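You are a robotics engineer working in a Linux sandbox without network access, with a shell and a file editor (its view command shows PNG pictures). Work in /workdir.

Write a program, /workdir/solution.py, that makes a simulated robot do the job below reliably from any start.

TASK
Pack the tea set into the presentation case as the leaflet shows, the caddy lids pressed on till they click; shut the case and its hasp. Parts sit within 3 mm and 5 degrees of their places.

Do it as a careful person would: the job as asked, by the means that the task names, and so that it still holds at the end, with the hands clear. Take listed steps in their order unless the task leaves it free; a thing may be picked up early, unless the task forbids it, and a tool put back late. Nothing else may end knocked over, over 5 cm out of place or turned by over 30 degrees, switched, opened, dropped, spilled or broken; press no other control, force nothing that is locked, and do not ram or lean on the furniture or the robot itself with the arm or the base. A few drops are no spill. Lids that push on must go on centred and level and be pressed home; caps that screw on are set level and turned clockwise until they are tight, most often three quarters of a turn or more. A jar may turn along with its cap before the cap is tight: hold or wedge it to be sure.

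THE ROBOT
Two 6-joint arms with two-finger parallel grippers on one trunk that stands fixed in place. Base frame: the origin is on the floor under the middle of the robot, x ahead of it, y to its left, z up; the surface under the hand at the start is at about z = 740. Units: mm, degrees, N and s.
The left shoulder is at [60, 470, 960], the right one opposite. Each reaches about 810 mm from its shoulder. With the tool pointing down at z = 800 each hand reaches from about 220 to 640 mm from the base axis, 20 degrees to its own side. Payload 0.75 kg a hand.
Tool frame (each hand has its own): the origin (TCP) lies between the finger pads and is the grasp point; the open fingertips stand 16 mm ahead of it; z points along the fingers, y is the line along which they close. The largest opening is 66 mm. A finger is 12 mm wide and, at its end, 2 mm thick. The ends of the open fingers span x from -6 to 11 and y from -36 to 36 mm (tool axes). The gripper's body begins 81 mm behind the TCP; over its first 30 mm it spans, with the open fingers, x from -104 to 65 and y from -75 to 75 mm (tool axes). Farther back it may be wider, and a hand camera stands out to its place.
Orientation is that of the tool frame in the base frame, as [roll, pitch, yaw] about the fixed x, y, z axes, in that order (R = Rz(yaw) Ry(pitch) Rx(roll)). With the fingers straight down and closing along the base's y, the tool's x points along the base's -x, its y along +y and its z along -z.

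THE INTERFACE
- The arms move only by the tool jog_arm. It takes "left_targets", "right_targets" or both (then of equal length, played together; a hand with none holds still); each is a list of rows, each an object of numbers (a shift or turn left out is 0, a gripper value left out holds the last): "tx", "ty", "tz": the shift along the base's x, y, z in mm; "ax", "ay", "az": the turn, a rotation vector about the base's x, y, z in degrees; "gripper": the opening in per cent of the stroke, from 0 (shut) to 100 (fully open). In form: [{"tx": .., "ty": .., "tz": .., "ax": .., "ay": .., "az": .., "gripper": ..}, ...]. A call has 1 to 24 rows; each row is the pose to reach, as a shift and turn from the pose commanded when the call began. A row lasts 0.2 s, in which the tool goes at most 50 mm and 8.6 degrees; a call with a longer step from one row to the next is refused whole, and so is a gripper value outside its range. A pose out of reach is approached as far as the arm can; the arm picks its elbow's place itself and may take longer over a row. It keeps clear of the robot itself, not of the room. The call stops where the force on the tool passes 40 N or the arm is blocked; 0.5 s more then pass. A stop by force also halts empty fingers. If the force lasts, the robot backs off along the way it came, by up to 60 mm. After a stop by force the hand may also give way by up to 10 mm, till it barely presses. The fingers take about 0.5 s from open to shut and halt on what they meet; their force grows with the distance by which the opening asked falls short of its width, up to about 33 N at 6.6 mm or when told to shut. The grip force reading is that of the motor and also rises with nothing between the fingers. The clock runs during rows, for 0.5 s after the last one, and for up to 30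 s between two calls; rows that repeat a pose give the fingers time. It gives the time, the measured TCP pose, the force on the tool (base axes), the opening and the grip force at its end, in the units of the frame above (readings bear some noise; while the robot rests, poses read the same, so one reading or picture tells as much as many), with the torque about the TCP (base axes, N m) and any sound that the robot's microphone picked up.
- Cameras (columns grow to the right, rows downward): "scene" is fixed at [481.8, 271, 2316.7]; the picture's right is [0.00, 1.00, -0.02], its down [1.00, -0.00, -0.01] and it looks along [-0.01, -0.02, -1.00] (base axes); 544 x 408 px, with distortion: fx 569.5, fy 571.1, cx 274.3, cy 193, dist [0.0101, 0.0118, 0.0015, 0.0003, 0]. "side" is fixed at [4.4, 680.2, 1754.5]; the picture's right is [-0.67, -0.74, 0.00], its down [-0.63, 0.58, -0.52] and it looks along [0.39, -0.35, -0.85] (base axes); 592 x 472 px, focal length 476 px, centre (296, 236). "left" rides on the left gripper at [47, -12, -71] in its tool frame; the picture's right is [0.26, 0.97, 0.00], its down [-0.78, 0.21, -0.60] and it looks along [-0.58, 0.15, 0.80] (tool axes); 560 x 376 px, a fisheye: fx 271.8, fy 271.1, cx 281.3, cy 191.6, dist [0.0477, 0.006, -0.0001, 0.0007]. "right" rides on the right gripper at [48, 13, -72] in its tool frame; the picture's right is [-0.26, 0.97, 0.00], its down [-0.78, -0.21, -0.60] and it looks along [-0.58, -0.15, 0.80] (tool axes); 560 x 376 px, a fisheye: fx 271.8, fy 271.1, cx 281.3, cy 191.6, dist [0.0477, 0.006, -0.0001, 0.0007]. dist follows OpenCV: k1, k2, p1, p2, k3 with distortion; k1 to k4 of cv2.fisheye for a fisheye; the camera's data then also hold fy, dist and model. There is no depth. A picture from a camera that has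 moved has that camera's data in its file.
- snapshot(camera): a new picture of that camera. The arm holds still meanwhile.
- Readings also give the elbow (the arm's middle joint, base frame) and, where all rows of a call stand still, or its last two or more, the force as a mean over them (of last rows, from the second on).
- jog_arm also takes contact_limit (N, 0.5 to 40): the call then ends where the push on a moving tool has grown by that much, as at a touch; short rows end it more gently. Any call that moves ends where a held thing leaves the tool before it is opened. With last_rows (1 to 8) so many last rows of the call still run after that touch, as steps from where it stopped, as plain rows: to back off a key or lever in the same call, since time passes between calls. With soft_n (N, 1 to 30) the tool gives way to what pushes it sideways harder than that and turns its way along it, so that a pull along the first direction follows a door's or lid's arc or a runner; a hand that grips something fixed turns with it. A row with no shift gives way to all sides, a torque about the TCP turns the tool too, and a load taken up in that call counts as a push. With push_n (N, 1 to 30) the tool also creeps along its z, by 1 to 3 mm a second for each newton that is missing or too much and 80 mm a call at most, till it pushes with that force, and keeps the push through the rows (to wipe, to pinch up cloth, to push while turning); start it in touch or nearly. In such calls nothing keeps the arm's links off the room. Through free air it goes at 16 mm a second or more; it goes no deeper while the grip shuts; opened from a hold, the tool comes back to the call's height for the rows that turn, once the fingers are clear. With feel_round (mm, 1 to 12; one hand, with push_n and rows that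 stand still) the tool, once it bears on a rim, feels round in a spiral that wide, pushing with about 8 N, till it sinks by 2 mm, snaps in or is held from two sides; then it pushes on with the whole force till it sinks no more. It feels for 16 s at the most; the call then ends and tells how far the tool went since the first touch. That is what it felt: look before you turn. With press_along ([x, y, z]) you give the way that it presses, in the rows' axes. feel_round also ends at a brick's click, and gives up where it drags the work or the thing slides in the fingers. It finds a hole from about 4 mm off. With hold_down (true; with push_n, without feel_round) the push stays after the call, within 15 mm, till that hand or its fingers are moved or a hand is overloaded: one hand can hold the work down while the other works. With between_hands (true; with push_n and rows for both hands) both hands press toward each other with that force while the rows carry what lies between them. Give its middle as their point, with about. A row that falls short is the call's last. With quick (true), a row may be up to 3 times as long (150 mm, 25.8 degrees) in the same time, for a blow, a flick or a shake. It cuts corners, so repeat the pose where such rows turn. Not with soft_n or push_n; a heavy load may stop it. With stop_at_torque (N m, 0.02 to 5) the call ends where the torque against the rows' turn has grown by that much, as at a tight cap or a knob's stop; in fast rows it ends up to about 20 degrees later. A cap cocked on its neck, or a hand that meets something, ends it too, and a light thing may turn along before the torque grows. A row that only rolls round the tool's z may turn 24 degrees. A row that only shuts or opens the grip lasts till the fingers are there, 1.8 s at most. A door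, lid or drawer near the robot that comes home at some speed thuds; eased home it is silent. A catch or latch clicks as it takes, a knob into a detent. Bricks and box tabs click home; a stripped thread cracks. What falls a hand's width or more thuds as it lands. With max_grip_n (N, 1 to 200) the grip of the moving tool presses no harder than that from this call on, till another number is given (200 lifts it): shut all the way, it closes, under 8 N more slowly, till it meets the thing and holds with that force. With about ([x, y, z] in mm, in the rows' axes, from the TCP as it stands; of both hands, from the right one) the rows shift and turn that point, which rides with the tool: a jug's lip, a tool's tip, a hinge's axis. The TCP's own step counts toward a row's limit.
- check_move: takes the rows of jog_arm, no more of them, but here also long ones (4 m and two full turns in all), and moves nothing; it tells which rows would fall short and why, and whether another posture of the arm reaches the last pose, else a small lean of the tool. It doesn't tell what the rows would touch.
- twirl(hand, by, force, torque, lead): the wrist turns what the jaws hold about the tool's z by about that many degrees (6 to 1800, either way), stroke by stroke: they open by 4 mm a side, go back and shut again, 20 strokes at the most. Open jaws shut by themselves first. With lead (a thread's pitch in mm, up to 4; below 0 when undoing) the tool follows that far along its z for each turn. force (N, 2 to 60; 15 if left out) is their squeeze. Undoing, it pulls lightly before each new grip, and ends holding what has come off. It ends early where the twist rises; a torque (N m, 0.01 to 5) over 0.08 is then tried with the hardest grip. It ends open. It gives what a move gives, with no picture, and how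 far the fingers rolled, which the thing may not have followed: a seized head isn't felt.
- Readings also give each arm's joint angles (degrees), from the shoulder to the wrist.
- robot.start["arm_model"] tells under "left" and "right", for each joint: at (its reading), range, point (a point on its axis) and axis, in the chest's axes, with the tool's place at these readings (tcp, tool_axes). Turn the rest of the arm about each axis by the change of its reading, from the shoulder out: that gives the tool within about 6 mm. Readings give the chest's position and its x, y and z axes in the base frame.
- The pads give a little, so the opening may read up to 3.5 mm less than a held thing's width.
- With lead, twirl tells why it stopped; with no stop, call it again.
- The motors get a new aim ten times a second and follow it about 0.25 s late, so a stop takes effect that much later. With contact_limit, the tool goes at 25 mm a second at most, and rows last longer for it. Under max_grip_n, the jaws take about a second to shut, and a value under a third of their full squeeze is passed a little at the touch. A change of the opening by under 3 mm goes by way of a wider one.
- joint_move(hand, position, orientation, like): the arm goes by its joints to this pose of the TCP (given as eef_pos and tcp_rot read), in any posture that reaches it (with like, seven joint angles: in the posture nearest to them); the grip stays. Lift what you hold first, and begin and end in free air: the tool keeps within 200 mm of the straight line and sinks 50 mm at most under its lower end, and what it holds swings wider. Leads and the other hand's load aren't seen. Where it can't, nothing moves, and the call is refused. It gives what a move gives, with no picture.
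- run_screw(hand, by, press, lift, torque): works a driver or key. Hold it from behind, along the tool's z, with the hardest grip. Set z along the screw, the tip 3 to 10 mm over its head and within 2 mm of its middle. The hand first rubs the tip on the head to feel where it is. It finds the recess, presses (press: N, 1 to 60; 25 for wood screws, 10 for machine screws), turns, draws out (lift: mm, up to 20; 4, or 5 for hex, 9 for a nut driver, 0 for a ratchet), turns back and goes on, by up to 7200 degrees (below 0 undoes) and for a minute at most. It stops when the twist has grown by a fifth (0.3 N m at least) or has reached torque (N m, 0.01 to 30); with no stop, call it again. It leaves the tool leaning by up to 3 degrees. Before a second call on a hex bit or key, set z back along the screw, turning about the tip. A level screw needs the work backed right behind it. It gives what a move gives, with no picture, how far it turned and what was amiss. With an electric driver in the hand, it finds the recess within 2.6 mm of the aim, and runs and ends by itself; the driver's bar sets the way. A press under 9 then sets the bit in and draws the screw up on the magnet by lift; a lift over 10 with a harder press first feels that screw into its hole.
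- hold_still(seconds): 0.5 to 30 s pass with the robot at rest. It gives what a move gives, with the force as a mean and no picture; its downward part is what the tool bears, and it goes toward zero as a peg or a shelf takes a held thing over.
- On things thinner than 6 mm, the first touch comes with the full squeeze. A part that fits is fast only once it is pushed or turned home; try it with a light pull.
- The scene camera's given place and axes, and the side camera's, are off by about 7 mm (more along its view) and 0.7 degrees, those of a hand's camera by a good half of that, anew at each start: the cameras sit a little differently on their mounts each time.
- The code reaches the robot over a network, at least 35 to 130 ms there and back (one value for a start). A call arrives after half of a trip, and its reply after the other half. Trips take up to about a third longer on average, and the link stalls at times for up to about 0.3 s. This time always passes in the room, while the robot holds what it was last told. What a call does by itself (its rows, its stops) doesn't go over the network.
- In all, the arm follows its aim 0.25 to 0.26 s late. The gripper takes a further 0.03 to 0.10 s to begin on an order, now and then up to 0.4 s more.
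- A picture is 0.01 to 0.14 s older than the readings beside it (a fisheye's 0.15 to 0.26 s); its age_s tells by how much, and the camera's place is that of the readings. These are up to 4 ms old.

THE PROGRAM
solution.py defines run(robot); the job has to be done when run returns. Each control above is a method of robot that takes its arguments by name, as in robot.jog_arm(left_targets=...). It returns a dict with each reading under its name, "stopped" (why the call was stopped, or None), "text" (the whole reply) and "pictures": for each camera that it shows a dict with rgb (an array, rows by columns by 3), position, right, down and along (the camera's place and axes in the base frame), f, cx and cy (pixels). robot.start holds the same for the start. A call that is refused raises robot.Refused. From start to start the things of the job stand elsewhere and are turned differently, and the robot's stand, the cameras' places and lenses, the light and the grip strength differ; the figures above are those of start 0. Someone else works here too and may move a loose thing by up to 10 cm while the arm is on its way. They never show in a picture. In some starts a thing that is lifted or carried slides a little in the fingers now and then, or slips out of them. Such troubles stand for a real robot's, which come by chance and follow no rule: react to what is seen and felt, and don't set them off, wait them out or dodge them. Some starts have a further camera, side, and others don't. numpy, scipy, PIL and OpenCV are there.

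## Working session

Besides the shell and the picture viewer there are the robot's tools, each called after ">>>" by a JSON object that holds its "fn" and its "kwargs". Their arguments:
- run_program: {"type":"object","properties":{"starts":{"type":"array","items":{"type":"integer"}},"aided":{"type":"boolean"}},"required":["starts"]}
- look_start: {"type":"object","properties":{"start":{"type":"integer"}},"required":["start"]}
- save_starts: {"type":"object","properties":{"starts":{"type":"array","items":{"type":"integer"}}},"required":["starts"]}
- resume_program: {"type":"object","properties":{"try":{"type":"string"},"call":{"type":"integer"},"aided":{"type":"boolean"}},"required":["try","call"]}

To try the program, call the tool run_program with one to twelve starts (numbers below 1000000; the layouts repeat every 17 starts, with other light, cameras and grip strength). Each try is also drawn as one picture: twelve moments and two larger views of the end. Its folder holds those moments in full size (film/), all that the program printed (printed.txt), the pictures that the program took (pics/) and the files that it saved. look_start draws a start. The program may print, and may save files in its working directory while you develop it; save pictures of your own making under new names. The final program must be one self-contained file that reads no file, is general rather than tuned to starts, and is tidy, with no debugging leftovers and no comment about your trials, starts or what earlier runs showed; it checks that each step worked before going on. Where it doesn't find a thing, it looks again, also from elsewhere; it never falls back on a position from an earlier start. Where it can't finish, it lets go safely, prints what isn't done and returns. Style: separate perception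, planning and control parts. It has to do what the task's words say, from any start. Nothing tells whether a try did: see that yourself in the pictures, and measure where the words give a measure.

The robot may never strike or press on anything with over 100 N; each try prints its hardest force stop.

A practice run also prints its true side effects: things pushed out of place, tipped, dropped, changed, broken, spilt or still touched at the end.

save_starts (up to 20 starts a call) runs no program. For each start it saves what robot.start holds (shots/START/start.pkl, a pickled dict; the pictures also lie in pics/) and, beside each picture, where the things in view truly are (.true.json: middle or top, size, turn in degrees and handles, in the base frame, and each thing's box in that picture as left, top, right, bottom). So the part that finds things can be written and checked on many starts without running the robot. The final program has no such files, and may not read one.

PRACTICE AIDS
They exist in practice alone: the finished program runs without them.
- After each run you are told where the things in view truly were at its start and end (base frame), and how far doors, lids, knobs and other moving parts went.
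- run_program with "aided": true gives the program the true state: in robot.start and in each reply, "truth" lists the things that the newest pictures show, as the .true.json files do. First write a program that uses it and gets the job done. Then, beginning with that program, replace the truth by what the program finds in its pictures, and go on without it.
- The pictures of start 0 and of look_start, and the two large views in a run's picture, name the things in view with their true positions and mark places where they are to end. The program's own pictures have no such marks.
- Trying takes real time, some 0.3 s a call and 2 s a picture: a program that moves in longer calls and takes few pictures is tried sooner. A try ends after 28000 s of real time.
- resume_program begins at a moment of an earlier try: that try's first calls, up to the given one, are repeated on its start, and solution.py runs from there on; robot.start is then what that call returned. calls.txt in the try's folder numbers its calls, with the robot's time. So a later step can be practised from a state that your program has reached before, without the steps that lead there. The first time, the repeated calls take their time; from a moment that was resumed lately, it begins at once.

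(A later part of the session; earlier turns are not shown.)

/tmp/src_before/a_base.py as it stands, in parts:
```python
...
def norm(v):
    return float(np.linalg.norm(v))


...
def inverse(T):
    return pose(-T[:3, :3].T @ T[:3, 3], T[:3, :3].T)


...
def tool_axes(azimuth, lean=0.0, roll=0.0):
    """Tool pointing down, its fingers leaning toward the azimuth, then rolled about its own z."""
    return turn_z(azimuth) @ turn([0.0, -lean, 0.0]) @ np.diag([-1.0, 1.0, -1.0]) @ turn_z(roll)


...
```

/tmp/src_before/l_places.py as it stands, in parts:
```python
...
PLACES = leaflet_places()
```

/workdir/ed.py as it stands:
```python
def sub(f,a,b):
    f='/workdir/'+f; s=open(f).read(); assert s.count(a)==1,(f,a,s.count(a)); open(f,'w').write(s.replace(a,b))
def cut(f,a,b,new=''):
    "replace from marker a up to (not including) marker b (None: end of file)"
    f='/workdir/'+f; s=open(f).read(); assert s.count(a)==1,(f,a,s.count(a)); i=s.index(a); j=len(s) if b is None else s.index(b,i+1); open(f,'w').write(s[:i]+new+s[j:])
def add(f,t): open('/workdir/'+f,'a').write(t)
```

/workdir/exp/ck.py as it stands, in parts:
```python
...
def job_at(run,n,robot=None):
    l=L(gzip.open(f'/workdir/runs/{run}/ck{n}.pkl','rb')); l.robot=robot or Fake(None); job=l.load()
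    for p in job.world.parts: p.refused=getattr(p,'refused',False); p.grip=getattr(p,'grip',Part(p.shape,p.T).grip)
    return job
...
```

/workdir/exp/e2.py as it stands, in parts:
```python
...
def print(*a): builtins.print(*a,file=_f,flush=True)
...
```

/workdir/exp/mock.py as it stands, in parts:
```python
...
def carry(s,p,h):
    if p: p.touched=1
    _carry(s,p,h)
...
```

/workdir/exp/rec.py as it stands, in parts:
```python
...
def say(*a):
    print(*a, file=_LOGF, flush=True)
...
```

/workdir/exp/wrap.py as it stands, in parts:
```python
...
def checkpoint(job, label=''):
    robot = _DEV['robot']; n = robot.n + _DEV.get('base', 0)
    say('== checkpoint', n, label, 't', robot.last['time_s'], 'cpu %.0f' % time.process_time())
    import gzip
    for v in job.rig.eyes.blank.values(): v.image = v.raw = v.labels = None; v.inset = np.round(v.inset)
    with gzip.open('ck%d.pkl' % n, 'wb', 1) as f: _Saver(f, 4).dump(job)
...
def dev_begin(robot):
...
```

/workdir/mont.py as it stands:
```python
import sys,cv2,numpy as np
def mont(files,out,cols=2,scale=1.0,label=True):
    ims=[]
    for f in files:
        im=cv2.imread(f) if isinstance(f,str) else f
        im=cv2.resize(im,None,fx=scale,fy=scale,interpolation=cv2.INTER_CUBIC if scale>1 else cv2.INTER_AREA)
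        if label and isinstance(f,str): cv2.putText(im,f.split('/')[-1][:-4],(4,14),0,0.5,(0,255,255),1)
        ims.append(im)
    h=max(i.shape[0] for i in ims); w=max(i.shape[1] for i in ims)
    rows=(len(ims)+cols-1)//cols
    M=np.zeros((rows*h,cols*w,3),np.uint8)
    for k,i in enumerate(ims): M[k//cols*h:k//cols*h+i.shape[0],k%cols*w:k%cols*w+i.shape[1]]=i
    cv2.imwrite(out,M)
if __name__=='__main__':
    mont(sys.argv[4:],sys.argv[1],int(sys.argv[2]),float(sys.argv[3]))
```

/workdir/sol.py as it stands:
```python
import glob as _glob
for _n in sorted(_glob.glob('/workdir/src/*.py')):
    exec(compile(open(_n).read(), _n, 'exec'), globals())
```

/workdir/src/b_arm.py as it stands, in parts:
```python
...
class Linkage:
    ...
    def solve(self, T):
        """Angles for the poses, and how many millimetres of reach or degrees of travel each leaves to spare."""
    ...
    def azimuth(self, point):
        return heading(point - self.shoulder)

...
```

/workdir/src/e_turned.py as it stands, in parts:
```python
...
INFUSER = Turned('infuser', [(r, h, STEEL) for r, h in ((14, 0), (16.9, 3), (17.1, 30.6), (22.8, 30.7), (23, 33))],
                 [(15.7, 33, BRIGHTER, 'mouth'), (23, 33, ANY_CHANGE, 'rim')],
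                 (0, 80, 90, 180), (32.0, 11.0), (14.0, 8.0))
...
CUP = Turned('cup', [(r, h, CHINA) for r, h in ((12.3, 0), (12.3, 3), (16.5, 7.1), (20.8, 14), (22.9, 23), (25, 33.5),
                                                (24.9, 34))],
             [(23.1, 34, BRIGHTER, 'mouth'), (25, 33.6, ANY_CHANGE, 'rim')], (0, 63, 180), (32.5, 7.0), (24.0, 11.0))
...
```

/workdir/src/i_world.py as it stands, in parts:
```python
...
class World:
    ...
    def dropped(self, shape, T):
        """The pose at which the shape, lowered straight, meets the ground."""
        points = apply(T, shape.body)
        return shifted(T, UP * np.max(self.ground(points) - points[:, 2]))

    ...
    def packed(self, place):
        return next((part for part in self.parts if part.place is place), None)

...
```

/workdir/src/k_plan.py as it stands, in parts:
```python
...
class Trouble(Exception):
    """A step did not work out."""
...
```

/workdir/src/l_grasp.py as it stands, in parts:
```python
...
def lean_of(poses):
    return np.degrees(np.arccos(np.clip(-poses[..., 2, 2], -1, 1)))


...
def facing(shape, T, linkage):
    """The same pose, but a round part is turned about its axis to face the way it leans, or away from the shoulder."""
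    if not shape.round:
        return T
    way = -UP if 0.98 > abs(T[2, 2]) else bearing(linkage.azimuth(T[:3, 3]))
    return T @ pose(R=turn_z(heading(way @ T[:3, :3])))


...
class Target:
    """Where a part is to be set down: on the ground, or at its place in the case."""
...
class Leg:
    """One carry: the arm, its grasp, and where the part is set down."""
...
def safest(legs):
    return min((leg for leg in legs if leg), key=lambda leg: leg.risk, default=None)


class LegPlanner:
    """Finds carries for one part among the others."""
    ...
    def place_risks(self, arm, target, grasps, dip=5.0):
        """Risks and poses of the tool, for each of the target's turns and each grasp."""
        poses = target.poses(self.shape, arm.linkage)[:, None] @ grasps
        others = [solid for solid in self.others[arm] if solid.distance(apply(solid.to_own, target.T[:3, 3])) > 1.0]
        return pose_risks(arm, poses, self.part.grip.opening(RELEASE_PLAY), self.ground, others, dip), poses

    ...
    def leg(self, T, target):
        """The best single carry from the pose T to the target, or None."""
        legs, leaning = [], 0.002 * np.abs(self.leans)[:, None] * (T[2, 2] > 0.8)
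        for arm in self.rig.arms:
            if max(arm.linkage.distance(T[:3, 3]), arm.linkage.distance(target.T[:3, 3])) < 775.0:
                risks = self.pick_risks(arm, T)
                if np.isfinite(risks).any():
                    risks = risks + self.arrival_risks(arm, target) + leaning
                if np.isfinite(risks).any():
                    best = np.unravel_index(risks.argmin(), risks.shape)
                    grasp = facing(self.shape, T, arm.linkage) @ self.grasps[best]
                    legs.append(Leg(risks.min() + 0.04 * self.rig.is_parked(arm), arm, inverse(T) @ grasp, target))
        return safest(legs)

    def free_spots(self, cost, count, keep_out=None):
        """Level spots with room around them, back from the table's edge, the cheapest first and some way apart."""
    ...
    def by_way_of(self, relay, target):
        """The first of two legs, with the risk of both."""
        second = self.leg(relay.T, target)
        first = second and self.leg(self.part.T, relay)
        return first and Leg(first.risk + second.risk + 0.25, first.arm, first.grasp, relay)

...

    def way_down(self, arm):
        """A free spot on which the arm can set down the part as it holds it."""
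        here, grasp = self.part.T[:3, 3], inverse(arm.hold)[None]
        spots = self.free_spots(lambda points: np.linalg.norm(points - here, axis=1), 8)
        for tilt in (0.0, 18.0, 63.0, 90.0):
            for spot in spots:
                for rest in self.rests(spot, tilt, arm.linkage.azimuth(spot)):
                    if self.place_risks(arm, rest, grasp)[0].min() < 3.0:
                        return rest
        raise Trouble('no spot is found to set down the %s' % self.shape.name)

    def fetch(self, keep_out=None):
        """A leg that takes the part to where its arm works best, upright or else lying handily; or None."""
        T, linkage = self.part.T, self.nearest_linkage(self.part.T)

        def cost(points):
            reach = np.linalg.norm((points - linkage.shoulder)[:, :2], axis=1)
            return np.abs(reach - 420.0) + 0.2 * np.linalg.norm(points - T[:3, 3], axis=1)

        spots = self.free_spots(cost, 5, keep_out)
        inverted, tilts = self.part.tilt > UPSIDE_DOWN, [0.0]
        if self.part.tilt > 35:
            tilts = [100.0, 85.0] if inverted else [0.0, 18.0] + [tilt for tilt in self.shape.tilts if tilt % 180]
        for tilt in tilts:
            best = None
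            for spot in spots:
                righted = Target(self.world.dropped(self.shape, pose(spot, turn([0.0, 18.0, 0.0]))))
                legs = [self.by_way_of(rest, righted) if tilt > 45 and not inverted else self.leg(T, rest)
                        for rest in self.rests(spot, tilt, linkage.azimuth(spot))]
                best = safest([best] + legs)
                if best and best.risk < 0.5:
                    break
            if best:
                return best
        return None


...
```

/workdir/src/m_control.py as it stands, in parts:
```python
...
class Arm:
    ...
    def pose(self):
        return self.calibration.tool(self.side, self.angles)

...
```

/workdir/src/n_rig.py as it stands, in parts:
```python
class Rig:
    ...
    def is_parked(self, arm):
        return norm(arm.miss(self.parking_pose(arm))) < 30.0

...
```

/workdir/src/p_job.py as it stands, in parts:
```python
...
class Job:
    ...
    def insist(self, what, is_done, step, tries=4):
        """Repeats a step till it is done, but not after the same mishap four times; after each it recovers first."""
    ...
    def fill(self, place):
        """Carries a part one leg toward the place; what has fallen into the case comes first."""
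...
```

>>> {"fn": "run_program", "kwargs": {"starts": [85,86,73,78,80,82], "aided": true}}

```text
start 85: the program ran to its end; ended at 559 s after 321 calls; force stops 0; side effects: case infuser is still touched; picture: runs/045_start85/film.png
truly, at the start (base frame, mm): presentation case middle [495.0, 180.0, 762.0], turned -9.0 degrees; teapot middle [343.0, 543.0, 773.0], turned -90.0 degrees; infuser middle [256.0, 389.0, 757.0], turned 88.0 degrees; teapot lid middle [622.0, 674.0, 752.0], turned -16.0 degrees; pitcher middle [424.0, 557.0, 773.0], turned -70.0 degrees; tea sieve middle [494.0, 405.0, 757.0], turned 65.0 degrees; red caddy middle [580.0, 601.0, 777.0], turned -177.0 degrees; green caddy middle [595.0, 396.0, 777.0], turned -166.0 degrees; bamboo saucer middle [328.0, -13.0, 754.0], turned -47.0 degrees; flowered cup middle [619.0, 2.0, 757.0], turned 177.0 degrees; bamboo saucer middle [395.0, -332.0, 747.0], turned -3.0 degrees; flowered cup middle [570.0, -162.0, 765.0], turned -88.0 degrees; bamboo saucer middle [430.0, -61.0, 755.0], turned -90.0 degrees; flowered cup middle [401.0, -224.0, 765.0], turned -98.0 degrees; bamboo saucer middle [381.0, -142.0, 755.0], turned -2.0 degrees; flowered cup middle [684.0, -176.0, 757.0], turned -161.0 degrees
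truly, at the end (base frame, mm): presentation case middle [463.0, 168.0, 762.0], turned -91.0 degrees; teapot middle [519.0, 255.0, 774.0], turned -91.0 degrees; infuser middle [300.0, 549.0, 949.0], turned 0.0 degrees; teapot lid middle [622.0, 674.0, 752.0], turned -16.0 degrees; pitcher middle [518.0, 154.0, 777.0], turned -164.0 degrees; tea sieve middle [466.0, 462.0, 757.0], turned 48.0 degrees; red caddy middle [581.0, 609.0, 777.0], turned -177.0 degrees; green caddy middle [597.0, 404.0, 777.0], turned -166.0 degrees; bamboo saucer middle [328.0, -13.0, 754.0], turned -47.0 degrees; flowered cup middle [501.0, 605.0, 765.0], turned -61.0 degrees; bamboo saucer middle [395.0, -332.0, 747.0], turned -3.0 degrees; flowered cup middle [570.0, -162.0, 765.0], turned -88.0 degrees; bamboo saucer middle [430.0, -61.0, 755.0], turned -90.0 degrees; flowered cup middle [375.0, -216.0, 765.0], turned -126.0 degrees; bamboo saucer middle [380.0, -143.0, 755.0], turned -2.0 degrees; flowered cup middle [684.0, -176.0, 757.0], turned -161.0 degrees
turning: the cup has slipped out of the fingers
packing the infuser: the infuser cannot be set down as it is held
packing the infuser: no spot is found to set down the infuser
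packing the infuser: no spot is found to set down the infuser
packing the infuser: no spot is found to set down the infuser
packing the infuser: no spot is found to set down the infuser
FAILED packing the infuser has failed
Not done: the infuser is not packed; the sieve is not packed; the teapot lid is not packed; the red caddy is not packed; the green caddy is not packed; the red lid is not packed; the green lid is not packed; the saucer 1 is not packed; the saucer 2 is not packed; the saucer 3 is not packed; the saucer 4 is not packed; the cup 1 is not packed; the cup 2 is not packed; the cup 3 is not packed; the cup 4 is not packed; the scoop is not packed; the lid is not shut; the hasp is not shut.
calls 321 cpu 67 case [475.6 163.1] -91.48856427484947 missing []

start 86: the program ran to its end; ended at 1468 s after 866 calls; force stops 0; side effects: none; picture: runs/045_start86/film.png
truly, at the start (base frame, mm): presentation case middle [555.0, 80.0, 762.0], turned -13.0 degrees; teapot middle [444.0, 445.0, 773.0], turned -3.0 degrees; infuser middle [291.0, 316.0, 764.0], turned 53.0 degrees; teapot lid middle [568.0, 570.0, 752.0], turned 3.0 degrees; pitcher middle [555.0, 394.0, 773.0], turned 172.0 degrees; tea sieve middle [466.0, 360.0, 757.0], turned -124.0 degrees; red caddy middle [581.0, 461.0, 777.0], turned 5.0 degrees; green caddy middle [390.0, 310.0, 777.0], turned 172.0 degrees; bamboo saucer middle [280.0, -289.0, 752.0], turned -88.0 degrees; flowered cup middle [463.0, -98.0, 760.0], turned 158.0 degrees; bamboo saucer middle [429.0, -257.0, 755.0], turned 161.0 degrees; flowered cup middle [615.0, -284.0, 765.0], turned -9.0 degrees; bamboo saucer middle [309.0, 145.0, 747.0], turned -135.0 degrees; flowered cup middle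 [711.0, -183.0, 757.0], turned -163.0 degrees; bamboo saucer middle [383.0, -342.0, 755.0], turned -178.0 degrees; flowered cup middle [407.0, -441.0, 757.0], turned 106.0 degrees
truly, at the end (base frame, mm): presentation case middle [481.0, 63.0, 762.0], turned -88.0 degrees; teapot middle [533.0, 155.0, 774.0], turned -88.0 degrees; infuser middle [534.0, 153.0, 785.0], turned -7.0 degrees; teapot lid middle [534.0, 153.0, 808.0], turned 177.0 degrees; pitcher middle [537.0, 52.0, 777.0], turned 81.0 degrees; tea sieve middle [538.0, 51.0, 801.0], turned -104.0 degrees; red caddy middle [540.0, -9.0, 781.0], turned -117.0 degrees; green caddy middle [541.0, -60.0, 781.0], turned 35.0 degrees; bamboo saucer middle [461.0, 26.0, 779.0], turned 84.0 degrees; flowered cup middle [458.0, 172.0, 793.0], turned -64.0 degrees; bamboo saucer middle [460.0, 98.0, 779.0], turned -147.0 degrees; flowered cup middle [460.0, 26.0, 793.0], turned 31.0 degrees; bamboo saucer middle [458.0, 173.0, 779.0], turned -81.0 degrees; flowered cup middle [458.0, 99.0, 793.0], turned -138.0 degrees; bamboo saucer middle [464.0, -48.0, 779.0], turned -158.0 degrees; flowered cup middle [463.0, -47.0, 793.0], turned 156.0 degrees
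packing the infuser: the infuser cannot be reached as it was seen
packing the cup 4: the cup has slipped out of the fingers
DONE
calls 866 cpu 165 case [482.1  59.6] -88.31591320069568 missing []

start 73: the program ran to its end; ended at 1150 s after 701 calls; force stops 0; side effects: none; picture: runs/045_start73/film.png
truly, at the start (base frame, mm): presentation case middle [502.0, 116.0, 762.0], turned -21.0 degrees; teapot middle [323.0, 445.0, 773.0], turned -74.0 degrees; infuser middle [278.0, 329.0, 760.0], turned -44.0 degrees; teapot lid middle [467.0, 332.0, 760.0], turned 111.0 degrees; pitcher middle [432.0, 626.0, 765.0], turned 110.0 degrees; tea sieve middle [539.0, 629.0, 749.0], turned 158.0 degrees; red caddy middle [496.0, 416.0, 777.0], turned 72.0 degrees; green caddy middle [592.0, 417.0, 777.0], turned -77.0 degrees; bamboo saucer middle [378.0, -112.0, 755.0], turned 168.0 degrees; flowered cup middle [660.0, -205.0, 759.0], turned 91.0 degrees; bamboo saucer middle [338.0, -236.0, 755.0], turned 116.0 degrees; flowered cup middle [562.0, -220.0, 765.0], turned 142.0 degrees; bamboo saucer middle [587.0, -306.0, 755.0], turned 145.0 degrees; flowered cup middle [640.0, -97.0, 757.0], turned 77.0 degrees; bamboo saucer middle [464.0, -264.0, 755.0], turned -52.0 degrees; flowered cup middle [378.0, -387.0, 757.0], turned -65.0 degrees
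truly, at the end (base frame, mm): presentation case middle [457.0, 122.0, 762.0], turned -91.0 degrees; teapot middle [512.0, 211.0, 774.0], turned -90.0 degrees; infuser middle [513.0, 210.0, 785.0], turned -125.0 degrees; teapot lid middle [512.0, 210.0, 808.0], turned -96.0 degrees; pitcher middle [510.0, 110.0, 777.0], turned 3.0 degrees; tea sieve middle [509.0, 110.0, 801.0], turned -18.0 degrees; red caddy middle [510.0, 47.0, 781.0], turned 4.0 degrees; green caddy middle [509.0, -4.0, 781.0], turned -150.0 degrees; bamboo saucer middle [436.0, 232.0, 779.0], turned 34.0 degrees; flowered cup middle [436.0, 87.0, 793.0], turned 161.0 degrees; bamboo saucer middle [435.0, 160.0, 779.0], turned 71.0 degrees; flowered cup middle [435.0, 160.0, 793.0], turned 174.0 degrees; bamboo saucer middle [433.0, 10.0, 779.0], turned 172.0 degrees; flowered cup middle [437.0, 233.0, 793.0], turned 91.0 degrees; bamboo saucer middle [435.0, 86.0, 779.0], turned 113.0 degrees; flowered cup middle [435.0, 11.0, 793.0], turned 17.0 degrees
DONE
calls 701 cpu 109 case [462.4 123.3] -90.86205359715056 missing []

start 78: the program ran to its end; ended at 1116 s after 657 calls; force stops 0; side effects: none; picture: runs/045_start78/film.png
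truly, at the start (base frame, mm): presentation case middle [497.0, 68.0, 762.0], turned -92.0 degrees; teapot middle [485.0, 483.0, 773.0], turned -162.0 degrees; infuser middle [426.0, 349.0, 764.0], turned -69.0 degrees; teapot lid middle [269.0, 427.0, 752.0], turned -8.0 degrees; pitcher middle [597.0, 384.0, 773.0], turned 121.0 degrees; tea sieve middle [312.0, 124.0, 749.0], turned -102.0 degrees; red caddy middle [298.0, 246.0, 774.0], turned 39.0 degrees; green caddy middle [285.0, 579.0, 769.0], turned 174.0 degrees; bamboo saucer middle [305.0, -177.0, 755.0], turned -102.0 degrees; flowered cup middle [515.0, -165.0, 765.0], turned -90.0 degrees; bamboo saucer middle [298.0, 22.0, 747.0], turned 101.0 degrees; flowered cup middle [340.0, -438.0, 757.0], turned 87.0 degrees; bamboo saucer middle [445.0, -233.0, 755.0], turned -101.0 degrees; flowered cup middle [652.0, -189.0, 759.0], turned -27.0 degrees; bamboo saucer middle [302.0, -340.0, 755.0], turned -174.0 degrees; flowered cup middle [601.0, -305.0, 765.0], turned 165.0 degrees
truly, at the end (base frame, mm): presentation case middle [477.0, 65.0, 762.0], turned -92.0 degrees; teapot middle [535.0, 153.0, 774.0], turned -91.0 degrees; infuser middle [536.0, 153.0, 785.0], turned 170.0 degrees; teapot lid middle [535.0, 152.0, 808.0], turned -131.0 degrees; pitcher middle [533.0, 50.0, 777.0], turned 79.0 degrees; tea sieve middle [533.0, 50.0, 801.0], turned -129.0 degrees; red caddy middle [530.0, -12.0, 781.0], turned 154.0 degrees; green caddy middle [529.0, -62.0, 781.0], turned 124.0 degrees; bamboo saucer middle [456.0, 104.0, 779.0], turned -89.0 degrees; flowered cup middle [458.0, 176.0, 793.0], turned -6.0 degrees; bamboo saucer middle [460.0, 177.0, 779.0], turned 91.0 degrees; flowered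 cup middle [451.0, -45.0, 793.0], turned 134.0 degrees; bamboo saucer middle [452.0, 29.0, 779.0], turned 130.0 degrees; flowered cup middle [455.0, 103.0, 793.0], turned 46.0 degrees; bamboo saucer middle [451.0, -44.0, 779.0], turned -171.0 degrees; flowered cup middle [454.0, 28.0, 793.0], turned -160.0 degrees
packing the saucer 1: the saucer is not where it was
DONE
calls 657 cpu 116 case [485.8  66.6] -91.84679549230619 missing []

start 80: the simulator could not run this start; take another

start 82: the program ran to its end; ended at 1009 s after 622 calls; force stops 0; side effects: none; picture: runs/045_start82/film.png
truly, at the start (base frame, mm): presentation case middle [486.0, -34.0, 762.0], turned -88.0 degrees; teapot middle [296.0, 421.0, 773.0], turned 49.0 degrees; infuser middle [318.0, 242.0, 764.0], turned -132.0 degrees; teapot lid middle [288.0, 86.0, 752.0], turned -108.0 degrees; pitcher middle [437.0, 485.0, 765.0], turned 157.0 degrees; tea sieve middle [466.0, 205.0, 757.0], turned 142.0 degrees; red caddy middle [549.0, 483.0, 769.0], turned -168.0 degrees; green caddy middle [497.0, 354.0, 777.0], turned 160.0 degrees; bamboo saucer middle [327.0, -331.0, 755.0], turned 77.0 degrees; flowered cup middle [343.0, -515.0, 759.0], turned 157.0 degrees; bamboo saucer middle [298.0, -55.0, 747.0], turned 22.0 degrees; flowered cup middle [651.0, -343.0, 759.0], turned 151.0 degrees; bamboo saucer middle [523.0, -337.0, 755.0], turned 1.0 degrees; flowered cup middle [683.0, -260.0, 757.0], turned 97.0 degrees; bamboo saucer middle [474.0, -493.0, 753.0], turned 175.0 degrees; flowered cup middle [417.0, -346.0, 765.0], turned 160.0 degrees
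truly, at the end (base frame, mm): presentation case middle [492.0, -29.0, 762.0], turned -89.0 degrees; teapot middle [546.0, 61.0, 774.0], turned -90.0 degrees; infuser middle [545.0, 59.0, 785.0], turned 172.0 degrees; teapot lid middle [545.0, 60.0, 808.0], turned 122.0 degrees; pitcher middle [549.0, -39.0, 777.0], turned 78.0 degrees; tea sieve middle [548.0, -39.0, 801.0], turned 80.0 degrees; red caddy middle [551.0, -100.0, 781.0], turned 149.0 degrees; green caddy middle [552.0, -153.0, 781.0], turned 167.0 degrees; bamboo saucer middle [472.0, -68.0, 779.0], turned 87.0 degrees; flowered cup middle [475.0, -140.0, 793.0], turned -6.0 degrees; bamboo saucer middle [468.0, 80.0, 779.0], turned 38.0 degrees; flowered cup middle [472.0, -68.0, 793.0], turned 122.0 degrees; bamboo saucer middle [471.0, 7.0, 779.0], turned 34.0 degrees; flowered cup middle [468.0, 80.0, 793.0], turned 113.0 degrees; bamboo saucer middle [474.0, -141.0, 779.0], turned -131.0 degrees; flowered cup middle [471.0, 8.0, 793.0], turned -172.0 degrees
DONE
calls 622 cpu 79 case [499.6 -23.2] -88.06803289993185 missing []
```

```bash
cd /workdir && grep -n 'TIP\|trouble\|stock\| leg\|checkpoint' runs/045_start85/log.txt | cut -c1-230 | head -70; tail -32 runs/045_start85/log.txt | cut -c1-200
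```

```text
3:  stock [('cup', np.float64(0.67), array([ 574., -173.,  765.]), 0), ('cup', np.float64(0.69), array([ 688., -189.,  757.]), 0)] unsure 2 spots 2 missing ['green caddy', 'cup', 'cup']
4:  stock [('cup', np.float64(0.75), array([ 689., -188.,  757.]), 0), ('cup', np.float64(0.71), array([ 575., -172.,  765.]), 0)] unsure 0 spots 0 missing ['green caddy']
5:== checkpoint 42 turning t 86.2 cpu 19
17:== checkpoint 61 turning t 117.8 cpu 22
26:!! trouble: the cup has slipped out of the fingers 
28:  stock [('cup', np.float64(0.52), array([458.,  41., 760.]), 63), ('green caddy', np.float64(0.86), array([607., 395., 777.]), 0)] unsure 1 spots 2 missing ['cup']
29:  stock [('cup', np.float64(0.47), array([460.,  42., 759.]), 64)] unsure 0 spots 0 missing []
30:== checkpoint 119 turning t 228.8 cpu 34
42:== checkpoint 137 turning t 262.9 cpu 39
51: TIP infuser from 91 to None None
52: TIP infuser from 91 to 80 0.20
63: TIP infuser from 80 to 160 1.33
74: flip trouble the infuser is not seen where it was set down
75: TIP cup from 0 to 63 0.52
86: TIP cup from 63 to 150 0.77
97:== checkpoint 219 flipped t 401.5 cpu 51
99:  stock [('cup', np.float64(0.83), array([ 380., -223.,  765.]), 180), ('infuser', np.float64(0.77), array([396., 452., 764.]), 180)] unsure 0 spots 0 missing []
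100:== checkpoint 253 packing the teapot t 457.2 cpu 57
101: leg teapot left risk 0.51 lean 0 tilt 0 final
116:== checkpoint 277 packing the pitcher t 497.3 cpu 60
117: leg pitcher left risk 0.17 lean 0 tilt 0 final
132:== checkpoint 301 packing the infuser t 531.0 cpu 61
133: leg infuser left risk 0.78 lean 30 tilt 180 [423.2 598.7 776.3]
140:!! trouble: the infuser cannot be set down as it is held 
142:!! trouble: no spot is found to set down the infuser 
144:!! trouble: no spot is found to set down the infuser 
146:!! trouble: no spot is found to set down the infuser 
148:!! trouble: no spot is found to set down the infuser 
149:== checkpoint 318 giving up t 554.1 cpu 65
153:== checkpoint 321 end t 554.1 cpu 67
   lifted gap 50.9 force 18.4
   put risk 0.06
   held #290 pitcher merit 0.89 d [-0.3  1.5  1.2  0.2  0.1 -0. ] tilt 0.3 {'c': '85/95', 'r': '16/17'} 
   held #292 pitcher merit 0.89 d [ 0.   0.   0.   0.  -0.1  0. ] tilt 0.9 {'c': '95/103', 'r': '16/17'} 
   above [-0.3  0.1  0.7] stop 0.0
   entered [-0.5  0.1 19.4] entry 28.0 turn [ 0.2  0.2 -0. ]
   lowered [-0.6  0.6  0.9] aim 0.0
   left #301 pitcher merit 0.81 d [ 0.2 -1.1  0.8 -0.5 -0.2 -1. ] tilt 0.5 {'c': '115/124', 'r': '18/19'} 
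   judged [ 0.1 -0.9  0.8] tilt 0.5 turned 0.0 aside 0.9 raised 1.0 astride 0.0
   judged [ 0.1 -0.9  0.8] tilt 0.5 turned 0.0 aside 0.9 raised 1.0 astride 0.0
== checkpoint 301 packing the infuser t 531.0 cpu 61
 leg infuser left risk 0.78 lean 30 tilt 180 [423.2 598.7 776.3]
   hover #303 infuser merit 0.63 d [-0.1 -0.4 -0.4 -0.  -0.   0.9] tilt 180.0 {'c': '51/53', 'l': '46/48'} 
   hover #305 infuser merit 0.62 d [-0.3  0.  -0.4 -0.  -0.  -1.3] tilt 180.0 {'c': '39/41', 'l': '43/44'} 
   reached [-1.1  0.2  0.9]
   grip [-1.   0.2  0.1] gap 33.3 width 33.959420289855075
   lifted gap 33.3 force 9.5
   put risk inf
!! trouble: the infuser cannot be set down as it is held 
   case seen [(90288, 100.0)]
!! trouble: no spot is found to set down the infuser 
   case seen [(90328, 100.0)]
!! trouble: no spot is found to set down the infuser 
   case seen [(90352, 100.0)]
!! trouble: no spot is found to set down the infuser 
   case seen [(90200, 100.0)]
!! trouble: no spot is found to set down the infuser 
== checkpoint 318 giving up t 554.1 cpu 65
   case seen [(90376, 100.0)]
   case seen [(90320, 100.0)]
   case seen [(90280, 100.0)]
== checkpoint 321 end t 554.1 cpu 67
```

```bash
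cd /workdir && grep -n 'TIP\|trouble\|stock\| leg' runs/045_start86/log.txt | cut -c1-230 | head -30; ./py exp/to.py 045 2>&1 | cut -c1-330 | tail -20
```

```text
3:  stock [('cup', np.float64(0.64), array([ 715., -188.,  757.]), 0), ('sieve', np.float64(0.61), array([465., 360., 758.]), 0), ('teapot', np.float64(0.67), array([450., 445., 773.]), 0), ('red lid', np.float64(0.69), array([400
4:  stock [] unsure 0 spots 1 missing []
42: TIP infuser from 0 to 0.0 0.15
53: TIP infuser from 0 to 80 0.66
60: flip trouble the infuser cannot be set down as it is held
61: TIP pitcher from 0 to 0.0 0.16
63: TIP pitcher from 0 to 0.0 0.11
65: TIP pitcher from 0 to 0.0 0.11
80: TIP pitcher from 0 to None None
83:  stock [('pitcher', np.float64(0.92), array([475., 291., 773.]), 0), ('infuser', np.float64(0.58), array([351., 154., 759.]), 81)] unsure 1 spots 3 missing ['infuser']
84:  stock [('infuser', np.float64(0.46), array([351., 153., 761.]), 79)] unsure 0 spots 1 missing []
86: leg teapot left risk 0.46 lean 0 tilt 0 final
102: leg pitcher left risk 0.33 lean 20 tilt 0 final
118: leg infuser left risk 0.79 lean 11 tilt 79 [322.9 191.7 757. ]
122:!! trouble: the infuser cannot be reached as it was seen 
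124:  stock [] unsure 0 spots 3 missing ['infuser']
125:  stock [('infuser', np.float64(0.69), array([350., 154., 759.]), 80)] unsure 0 spots 1 missing []
127: leg infuser left risk 0.84 lean 20 tilt 80 [332.3 163.8 757. ]
139: leg infuser left risk 0.72 lean 42 tilt 80 final
156: leg sieve left risk 0.33 lean 20 tilt 0 final
173: leg teapot lid left risk 0.19 lean 0 tilt 0 final
189: leg red caddy left risk 0.98 lean 0 tilt 0 [330.8   3.8 740. ]
201: leg red caddy right risk 0.62 lean 20 tilt 0 final
218: leg green caddy left risk 0.80 lean 0 tilt 0 [330.3   1.  740. ]
230: leg green caddy right risk 0.44 lean 20 tilt 0 final
247: leg red lid left risk 0.85 lean 30 tilt 0 final
266: leg green lid left risk 0.74 lean 0 tilt 0 [330.8   2.6 740. ]
278: leg green lid right risk 0.37 lean 20 tilt 0 final
296: leg saucer 1 left risk 0.22 lean 0 tilt 0 final
299: leg saucer 1 left risk 0.18 lean 0 tilt 0 final
045_start73 15 teapot turn 1.0 scoop turn None ['sieve 3.1 [-0.9 -3.  -0.7] tilt 0', 'cup 3 2.3 [-1.8  1.4 -0.6] tilt 0']
045_start78 15 teapot turn 1.0 scoop turn None []
045_start82 15 teapot turn -1.0 scoop turn None ['infuser 2.5 [ 2.5  0.3 -0. ] tilt 0']
045_start86 15 teapot turn 0.0 scoop turn None ['saucer 2 2.5 [1.5 2.  0.3] tilt 0', 'cup 1 2.5 [ 1.4  2.1 -0.6] tilt 0']
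teapot       4 mean [-0.7 -0.1  0.2] sd [0.7 1.  0. ] max 1.6
pitcher      4 mean [-0.1  0.4  0.2] sd [0.7 1.4 0. ] max 2.1
infuser      4 mean [ 0.6  0.3 -0. ] sd [1.2 0.3 0. ] max 2.5
sieve        4 mean [ 0.2  0.1 -0.7] sd [1.  1.8 0. ] max 3.1
teapot lid   4 mean [ 0.6 -0.1  0. ] sd [0.5 0.6 0. ] max 1.5
red caddy    4 mean [0.7 0.8 0.2] sd [0.9 1.3 0. ] max 2.0
green caddy  4 mean [-0.1  0.6  0.2] sd [0.3 1.3 0. ] max 1.6
saucer 1     4 mean [0.7 1.  0.3] sd [0.7 0.9 0. ] max 2.1
saucer 2     4 mean [-0.   0.8  0.3] sd [1.  1.2 0. ] max 2.5
saucer 3     4 mean [-0.   0.2  0.3] sd [0.8 1.1 0. ] max 1.7
saucer 4     4 mean [0.  0.5 0.3] sd [0.9 1.  0. ] max 2.0
cup 1        4 mean [ 0.9  0.7 -0.6] sd [0.5 1.  0. ] max 2.5
cup 2        4 mean [-0.3  0.1 -0.6] sd [0.4 1.2 0. ] max 2.1
cup 3        4 mean [-0.   0.7 -0.6] sd [1.2 0.6 0. ] max 2.3
cup 4        4 mean [-0.5  1.  -0.6] sd [0.7 0.8 0. ] max 2.0
```

```bash
cd /workdir && cat exp/ck.py | cut -c1-220; cat > /tmp/t1.py <<'EOF'
import sys; sys.path.insert(0,'/workdir/exp')
from ck import *
job=job_at('045_start85',318); rig=job.rig; arm=rig.arms[0]
print('hold',arm.hold.round(2))
job0=job_at('045_start85',301); part=[p for p in job0.world.parts if p.shape is INFUSER][0]
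leg=LegPlanner(job0.rig,part).fetch()
print('planned hold',inverse(leg.grasp).round(2))
for g in (leg.grasp,inverse(arm.hold)):
    P=leg.target.T@g; print(lean_of(P),arm.linkage.solve(P))
print(part.T.round(2)); print(facing(part.shape,part.T,arm.linkage).round(2))
EOF
./py /tmp/t1.py
```

```text
"job, views = at(RUN, checkpoint, upto): the job at a checkpoint, with the later calls' readings and looks taken in"
from mk import *
import sol, gzip
sol.say=lambda *a:None
np.set_printoptions(precision=1,suppress=True,linewidth=200)
class L(pickle.Unpickler):
    def persistent_load(s,k):
        if k[0]=='robot': return s.robot
        if k[0]=='g': return getattr(sol,k[1])
        return next(x for x in (TEA_SET if k[0]=='s' else PLACES) if x.name==k[1])
def job_at(run,n,robot=None):
    l=L(gzip.open(f'/workdir/runs/{run}/ck{n}.pkl','rb')); l.robot=robot or Fake(None); job=l.load()
    for p in job.world.parts: p.refused=getattr(p,'refused',False); p.grip=getattr(p,'grip',Part(p.shape,p.T).grip)
    return job
def at(run,n,upto,base=0):
    robot=Fake(None); job=job_at(run,n,robot); rig=job.rig; views=[]; top=None
    it=(c for c in calls_of(run,False) if c[0]!='note'); next(it)
    for i,(name,k,o) in enumerate(it,1+base):
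        if i<=n: continue
        if i>upto: break
        if name=='snapshot': o['pictures']={c:dict(p,rgb=cv2.imdecode(np.frombuffer(p['rgb'],np.uint8),1)) for c,p in o['pictures'].items()}
        robot.o=o
        if name=='jog_arm': rig.arms['right_targets' in k].take(o)
        elif k['camera']=='scene': top=rig.eyes.find_landmarks()
        elif k['camera'] in SIDES: v=rig.eyes.look(rig.arms[k['camera']=='right']); v.n=i; v.truth=o.get('truth'); views.append(v)
    for v in views: rig.eyes.relocate(v)
    return job,views,top
hold [[-0.8  0.4 -0.5  9.6]
 [-0.5 -0.9  0.  -0. ]
 [-0.4  0.2  0.9 -3.7]
 [ 0.   0.   0.   1. ]]
planned hold [[-0.8  0.4 -0.5  9. ]
 [-0.5 -0.9  0.   0. ]
 [-0.4  0.2  0.9 -4.1]
 [ 0.   0.   0.   1. ]]
106.59606236587206 (array([  42.5,   69.8,  120.8, -121.1,  112.4,  -19. ]), np.float64(-11.134584900773248))
106.48928753386224 (array([  42.5,   69.9,  120.9, -121.2,  112.4,  -19.1]), np.float64(-11.235486685123192))
[[ -1.    0.    0.  396.7]
 [  0.    1.    0.  456. ]
 [ -0.    0.   -1.  781. ]
 [  0.    0.    0.    1. ]]
[[  1.   -0.    0.  396.7]
 [ -0.   -1.    0.  456. ]
 [  0.   -0.   -1.  781. ]
 [  0.    0.    0.    1. ]]
```

```bash
cd /workdir && python3 - <<'EOF'
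import sys; sys.path.insert(0,'/workdir')
from ed import sub, cut
cut('src/l_grasp.py', "                    best = np.unravel_index(risks.argmin(), risks.shape)", "        return safest(legs)",
"""                    spun = inverse(T) @ facing(self.shape, T, arm.linkage)
                    grasp = spun @ self.grasps[np.unravel_index(risks.argmin(), risks.shape)]
                    rest = target if target.place else Target(target.T @ inverse(spun))
                    legs.append(Leg(risks.min() + 0.04 * self.rig.is_parked(arm), arm, grasp, rest))
""")
sub('src/l_grasp.py', "first.arm, first.grasp, relay)", "first.arm, first.grasp, first.target)")
cut('src/l_grasp.py', "    def way_down(self, arm):", "    def fetch(self", '''    def way_down(self, arm):
        """A free spot on which the arm can set down the part as it holds it, as nearly upright as can be."""
        here, grasp, linkage = self.part.T[:3, 3], inverse(arm.hold)[None], arm.linkage
        rests = []
        for spot in self.free_spots(lambda points: np.linalg.norm(points - here, axis=1), 8):
            rests += [rest for tilt in (0.0, 18.0) for rest in self.rests(spot, tilt, linkage.azimuth(spot))]
            for lean in (-30.0, 0.0, 25.0, 50.0):
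                R = tool_axes(linkage.azimuth(spot), lean) @ arm.hold[:3, :3]
                rests.append(Target(self.world.dropped(self.shape, pose(spot - R @ self.shape.middle, R))))
        for rest in sorted(rests, key=lambda rest: -round(rest.T[2, 2], 3)):
            if self.place_risks(arm, rest, grasp)[0].min() < 3.0:
                return rest
        raise Trouble('no spot is found to set down the %s' % self.shape.name)

''')
EOF
sed -n 53,82p runs/045_start86/log.txt | cut -c1-200; sed -n 117,126p runs/045_start86/log.txt | cut -c1-200; sed -n 17,41p runs/045_start85/log.txt | cut -c1-200; head -c 900 exp/nv.py; head -c 700 exp/pic.py
```

```text
 TIP infuser from 0 to 80 0.66
   hover #143 infuser merit 0.78 d [ 1.3 -0.6 -0.5 -0.   0.   0.7] tilt 0.0 {'c': '142/151', 'l': '31/35'} 
   hover #145 infuser merit 0.81 d [-0.1 -0.2 -0.  -0.   0.  -0. ] tilt 0.0 {'c': '91/100', 'l': '16/23'} 
   reached [0.9 0.9 0.5]
   grip [0.8 1.7 2. ] gap 44.6 width 45.82608695652174
   lifted gap 44.9 force 5.1
   put risk inf
 flip trouble the infuser cannot be set down as it is held
 TIP pitcher from 0 to 0.0 0.16
   hover #155 pitcher merit 0.50 d [-0.1 -9.8  0.1  0.  -0.  -7.2] tilt 0.0 {'c': '16/17', 'l': '15/22'} 
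 TIP pitcher from 0 to 0.0 0.11
   hover #157 pitcher merit 0.74 d [ 0.1  8.2  0.1  0.  -0.  -7.2] tilt 0.0 {'c': '8/9', 'l': '32/33'} 
 TIP pitcher from 0 to 0.0 0.11
   hover #159 pitcher merit 0.74 d [-0.1  0.3  0.1  0.  -0.   7.3] tilt 0.0 {'l': '23/24'} 
   hover #161 pitcher merit 0.75 d [-0.1 -0.3  0.1  0.  -0.  -8.3] tilt 0.0 {'l': '15/16'} 
   reached [ 0.7  0.8 -0.7]
   grip [ 1.2  0.8 -0.8] gap 49.2 width 51.48451443569554
   lifted gap 49.4 force 19.7
   put risk 0.06
   held #167 pitcher merit 0.61 d [  8.3  -7.9 -14.  -10.7 -11.2   0.1] tilt 15.4 {'c': '55/60', 'l': '22/23'} 
   put risk 0.08
   held #169 pitcher merit 0.76 d [-6.5 10.5 -0.2 10.5  6.5 -0. ] tilt 12.6 {'c': '77/85', 'l': '37/38'} 
   put risk 0.06
   held #171 pitcher merit 0.90 d [-0.2  0.3 -0.6  1.5  1.   0. ] tilt 1.9 {'c': '101/107', 'l': '29/30'} 
   above [ 0.1 -0.3  0.3] stop 0.0
   lowered [0.3 0.1 1.1] aim 0.0
   left #176 pitcher merit 0.85 d [ 0.3 -0.   0.5 -0.  -0.   5.2] tilt 0.0 {'c': '169/176', 'l': '35/36'} 
 TIP pitcher from 0 to None None
== checkpoint 176 flipped t 346.1 cpu 56
   case seen [(100744, 100.0)]
== checkpoint 257 packing the infuser t 471.0 cpu 67
 leg infuser left risk 0.79 lean 11 tilt 79 [322.9 191.7 757. ]
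   hover #259 infuser merit 0.70 d [-0.5 -1.3 -0.1  0.  -0.1  8.4] tilt 78.7 {'c': '62/75', 'l': '8/9'} 
   hover #261 infuser merit 0.74 d [-0.3 -0.3 -0.6  0.7 -0.   0.6] tilt 78.5 {'c': '55/64', 'l': '7/8'} 
   reached [-2.6 -2.2  0.9]
!! trouble: the infuser cannot be reached as it was seen 
   case seen [(91080, 100.0)]
  stock [] unsure 0 spots 3 missing ['infuser']
  stock [('infuser', np.float64(0.69), array([350., 154., 759.]), 80)] unsure 0 spots 1 missing []
== checkpoint 305 packing the infuser t 569.3 cpu 95
== checkpoint 61 turning t 117.8 cpu 22
 way [(504.0, 175.0, -10), (478.0, 167.0, -22), (478.0, 167.0, -44), (478.0, 167.0, -67), (478.0, 167.0, -90)] ['cup']
   hover #65 cup merit 0.76 d [ 1.1  0.3  0.1 -0.  -0.   0. ] tilt 0.0 {'c': '81/90', 'r': '16/17'} 
   hover #67 cup merit 0.72 d [-0.1 -0.   0.1  0.  -0.  -0. ] tilt 0.0 {'c': '24/32', 'r': '14/15'} 
   reached [-1.7  0.8 -0.4]
   grip [-1.5 -0.1 -1.8] gap 47.4 width 49.6
   lifted gap 48.0 force 3.6
   put risk 0.33
   call 78 jog_arm {'stopped': 'stopped in row 16 (right hand): the held thing left the tool; the commanded pose is now the measured one'}
!! trouble: the cup has slipped out of the fingers 
   case seen [(88056, 100.0)]
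  stock [('cup', np.float64(0.52), array([458.,  41., 760.]), 63), ('green caddy', np.float64(0.86), array([607., 395., 777.]), 0)] unsure 1 spots 2 missing ['cup']
  stock [('cup', np.float64(0.47), array([460.,  42., 759.]), 64)] unsure 0 spots 0 missing []
== checkpoint 119 turning t 228.8 cpu 34
 way [(505.0, 179.0, -10), (478.0, 168.0, -21), (478.0, 168.0, -44), (478.0, 168.0, -67), (478.0, 168.0, -90)] ['cup']
   hover #121 cup merit 0.68 d [ 0.3  1.7  0.8  0.5  0.2 -0.4] tilt 63.3 {'c': '94/101', 'r': '34/46'} 
   hover #123 cup merit 0.70 d [-0.1 -0.8  1.  -1.2 -0.4  0.2] tilt 64.5 {'c': '68/77', 'r': '40/47'} 
   reached [ 0.4 -0.4  0.8]
   grip [ 1.4 -1.   2.3] gap 48.3 width 49.6
   lifted gap 48.3 force 9.9
   put risk 0.37
   held #132 cup merit 0.76 d [ 1.7 -3.9  0.7 -1.9 -1.6 -0.4] tilt 2.8 {'l': '37/39'} 
   above [ 1.2 -1.3 -0.9] stop 0.0
   lowered [ 1.8 -0.5  1.1] aim 0.0
   left #137 cup merit 0.65 d [ 2.2  1.5  0.  -0.  -0.   5.2] tilt 0.0 {'l': '24/30'} 
"views of a run's notes: nv.py run n1 n2 ... [full] [half=..]"
from mk import *
from mont import mont
S={s.name:s for s in TEA_SET}
def notes(run):
    pic=None; out=[]; start=None
    for name,kw,o in calls_of(run,False):
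        if name=='start': start=o
        if name=='snapshot': pic=(kw['camera'],o['pictures'][kw['camera']]); tr=o.get('truth')
        if name=='note' and kw['kind']=='view': out.append(dict(kw,pic=pic[1],side=pic[0],truth=tr))
    G={}
    for side in SIDES:
        p=start['pictures'].get(side) if start.get('pictures') else None
        G[side]=white_balance(dict(p,rgb=cv2.imdecode(np.frombuffer(p['rgb'],np.uint8),1))) if p and start['time_s']==0 else np.ones(3)
    for n in out: n['gains']=n.get('gains',G[n['side']])
    return out
def view_of(n):
    p=dict(n['pic'],rgb=cv2.imdecode(np.frombuffer(n['pic']['rgb'],np.uint8),1)); v=View(p,n['cam'],n['gains']); v.hid"pic.py run:n ... -> the pictures of those calls"
from dev import *
from mont import mont
ims=[]; cols=2; sc=1.0
for a in sys.argv[1:]:
    if a.startswith('c='): cols=int(a[2:]); continue
    if a.startswith('s='): sc=float(a[2:]); continue
    run,ns=a.split(':'); C=[c for c in calls_of(run,False) if c[0]!='note']
    for n in ns.split(','):
        for p in C[int(n)][2]['pictures'].values():
            im=np.ascontiguousarray(cv2.imdecode(np.frombuffer(p['rgb'],np.uint8),1)[...,::-1]); cv2.putText(im,run+':'+n,(2,12),0,.45,(0,255,255)); ims.append(im)
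mont(ims,'v/a.png',cols,sc)
```

```bash
cd /workdir && ./py exp/nv.py 045_start86 155 157 167 261 full 2>&1 | tail -3
```

```text
(no output)
```

View /workdir/v/a.png

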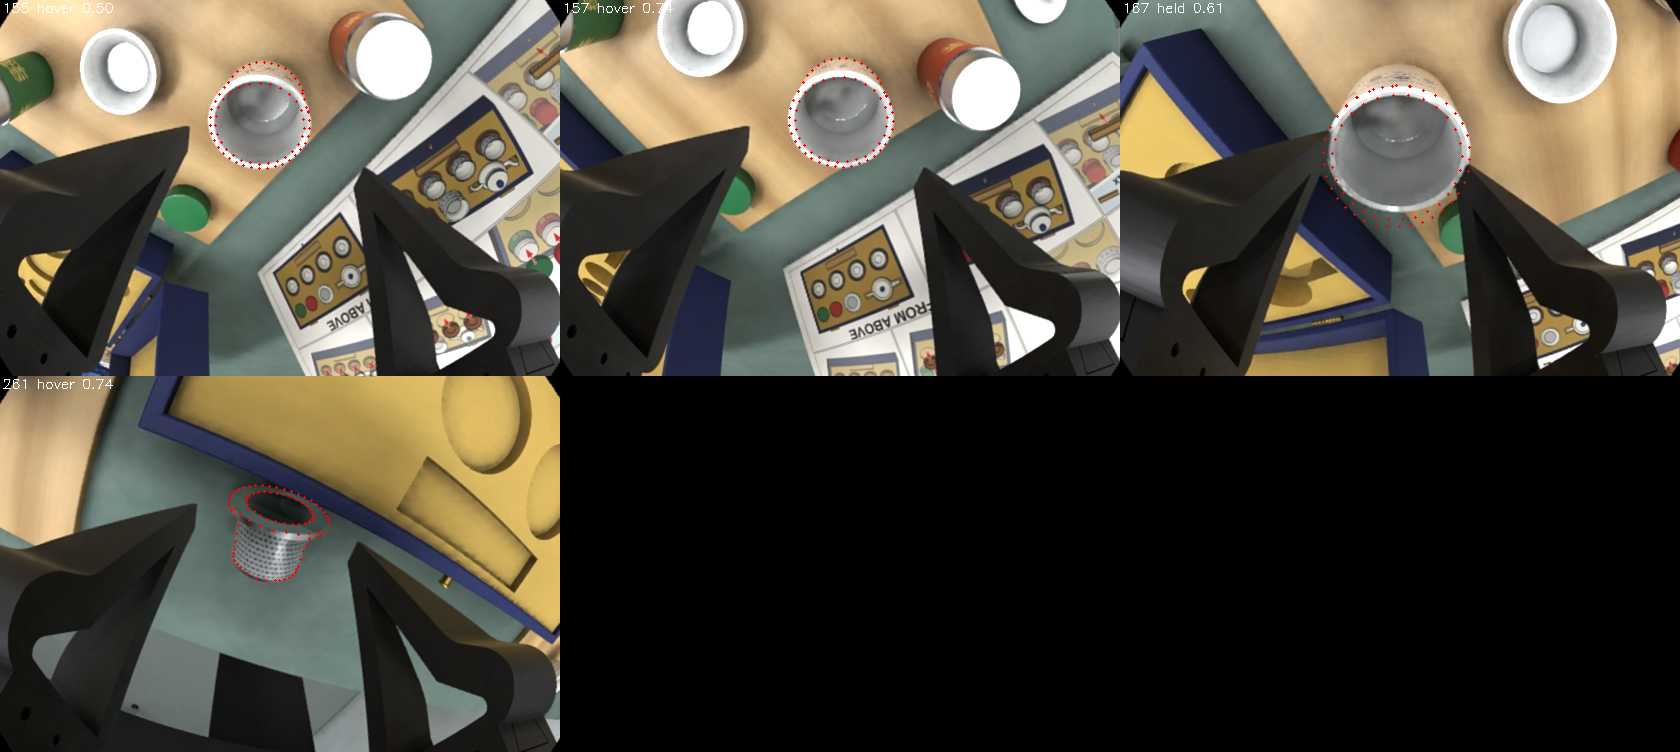

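```bash
cd /workdir && cat > exp/e16.py <<'EOF'

def run(robot):
    robot, job = dev_begin(robot)
    world = job.world
    try:
        place = PLACES[2]
        job.insist('packing the ' + place.name, lambda: world.packed(place), lambda: job.fill(place), 12)
        def bad(): return [p for p in world.parts if p.shape is CUP and p.tilt > 10]
        def step():
            p = bad()[0]; leg = LegPlanner(job.rig, p).fetch(); say(' leg cup', p.tilt, leg.risk, leg.target.T[2, 2]); job.handler.carry(p, leg)
        job.insist('righting the cup', lambda: not bad(), step, 6)
        print('DONE')
    except (Trouble, SystemError) as e:
        print('FAILED', e)
    checkpoint(job, 'end')
EOF
echo "045_start85 301" > resume.txt; ./build exp/rec.py exp/wrap.py exp/e16.py; cat >> /tmp/t1.py <<'EOF'
t=LegPlanner(rig,arm.load).way_down(arm); print(t.T.round(2))
EOF
./py /tmp/t1.py | tail -14; timeout 300 ./py exp/mock.py 1 | tail -4
```

```text
3723 solution.py
54.77295254703496 (array([ 43.4,  36.3, 118.5, -74.6,  57.9, 112.8]), np.float64(35.390000590806665))
54.895881216093414 (array([ 43.4,  36.3, 118.3, -74.4,  58.1, 112.4]), np.float64(35.559425832354364))
[[ -1.    0.    0.  396.7]
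 [  0.    1.    0.  456. ]
 [ -0.    0.   -1.  781. ]
 [  0.    0.    0.    1. ]]
[[  1.   -0.    0.  396.7]
 [ -0.   -1.    0.  456. ]
 [  0.   -0.   -1.  781. ]
 [  0.    0.    0.    1. ]]
[[  0.8  -0.2   0.5 357.1]
 [ -0.3  -0.9   0.1 538. ]
 [  0.4  -0.2  -0.9 788. ]
 [  0.    0.    0.    1. ]]
 leg scoop left risk 0.38 lean 0 tilt 0 final
 lid left lean 60 40
 hasp left lean 34
calls 516 cpu 24
```

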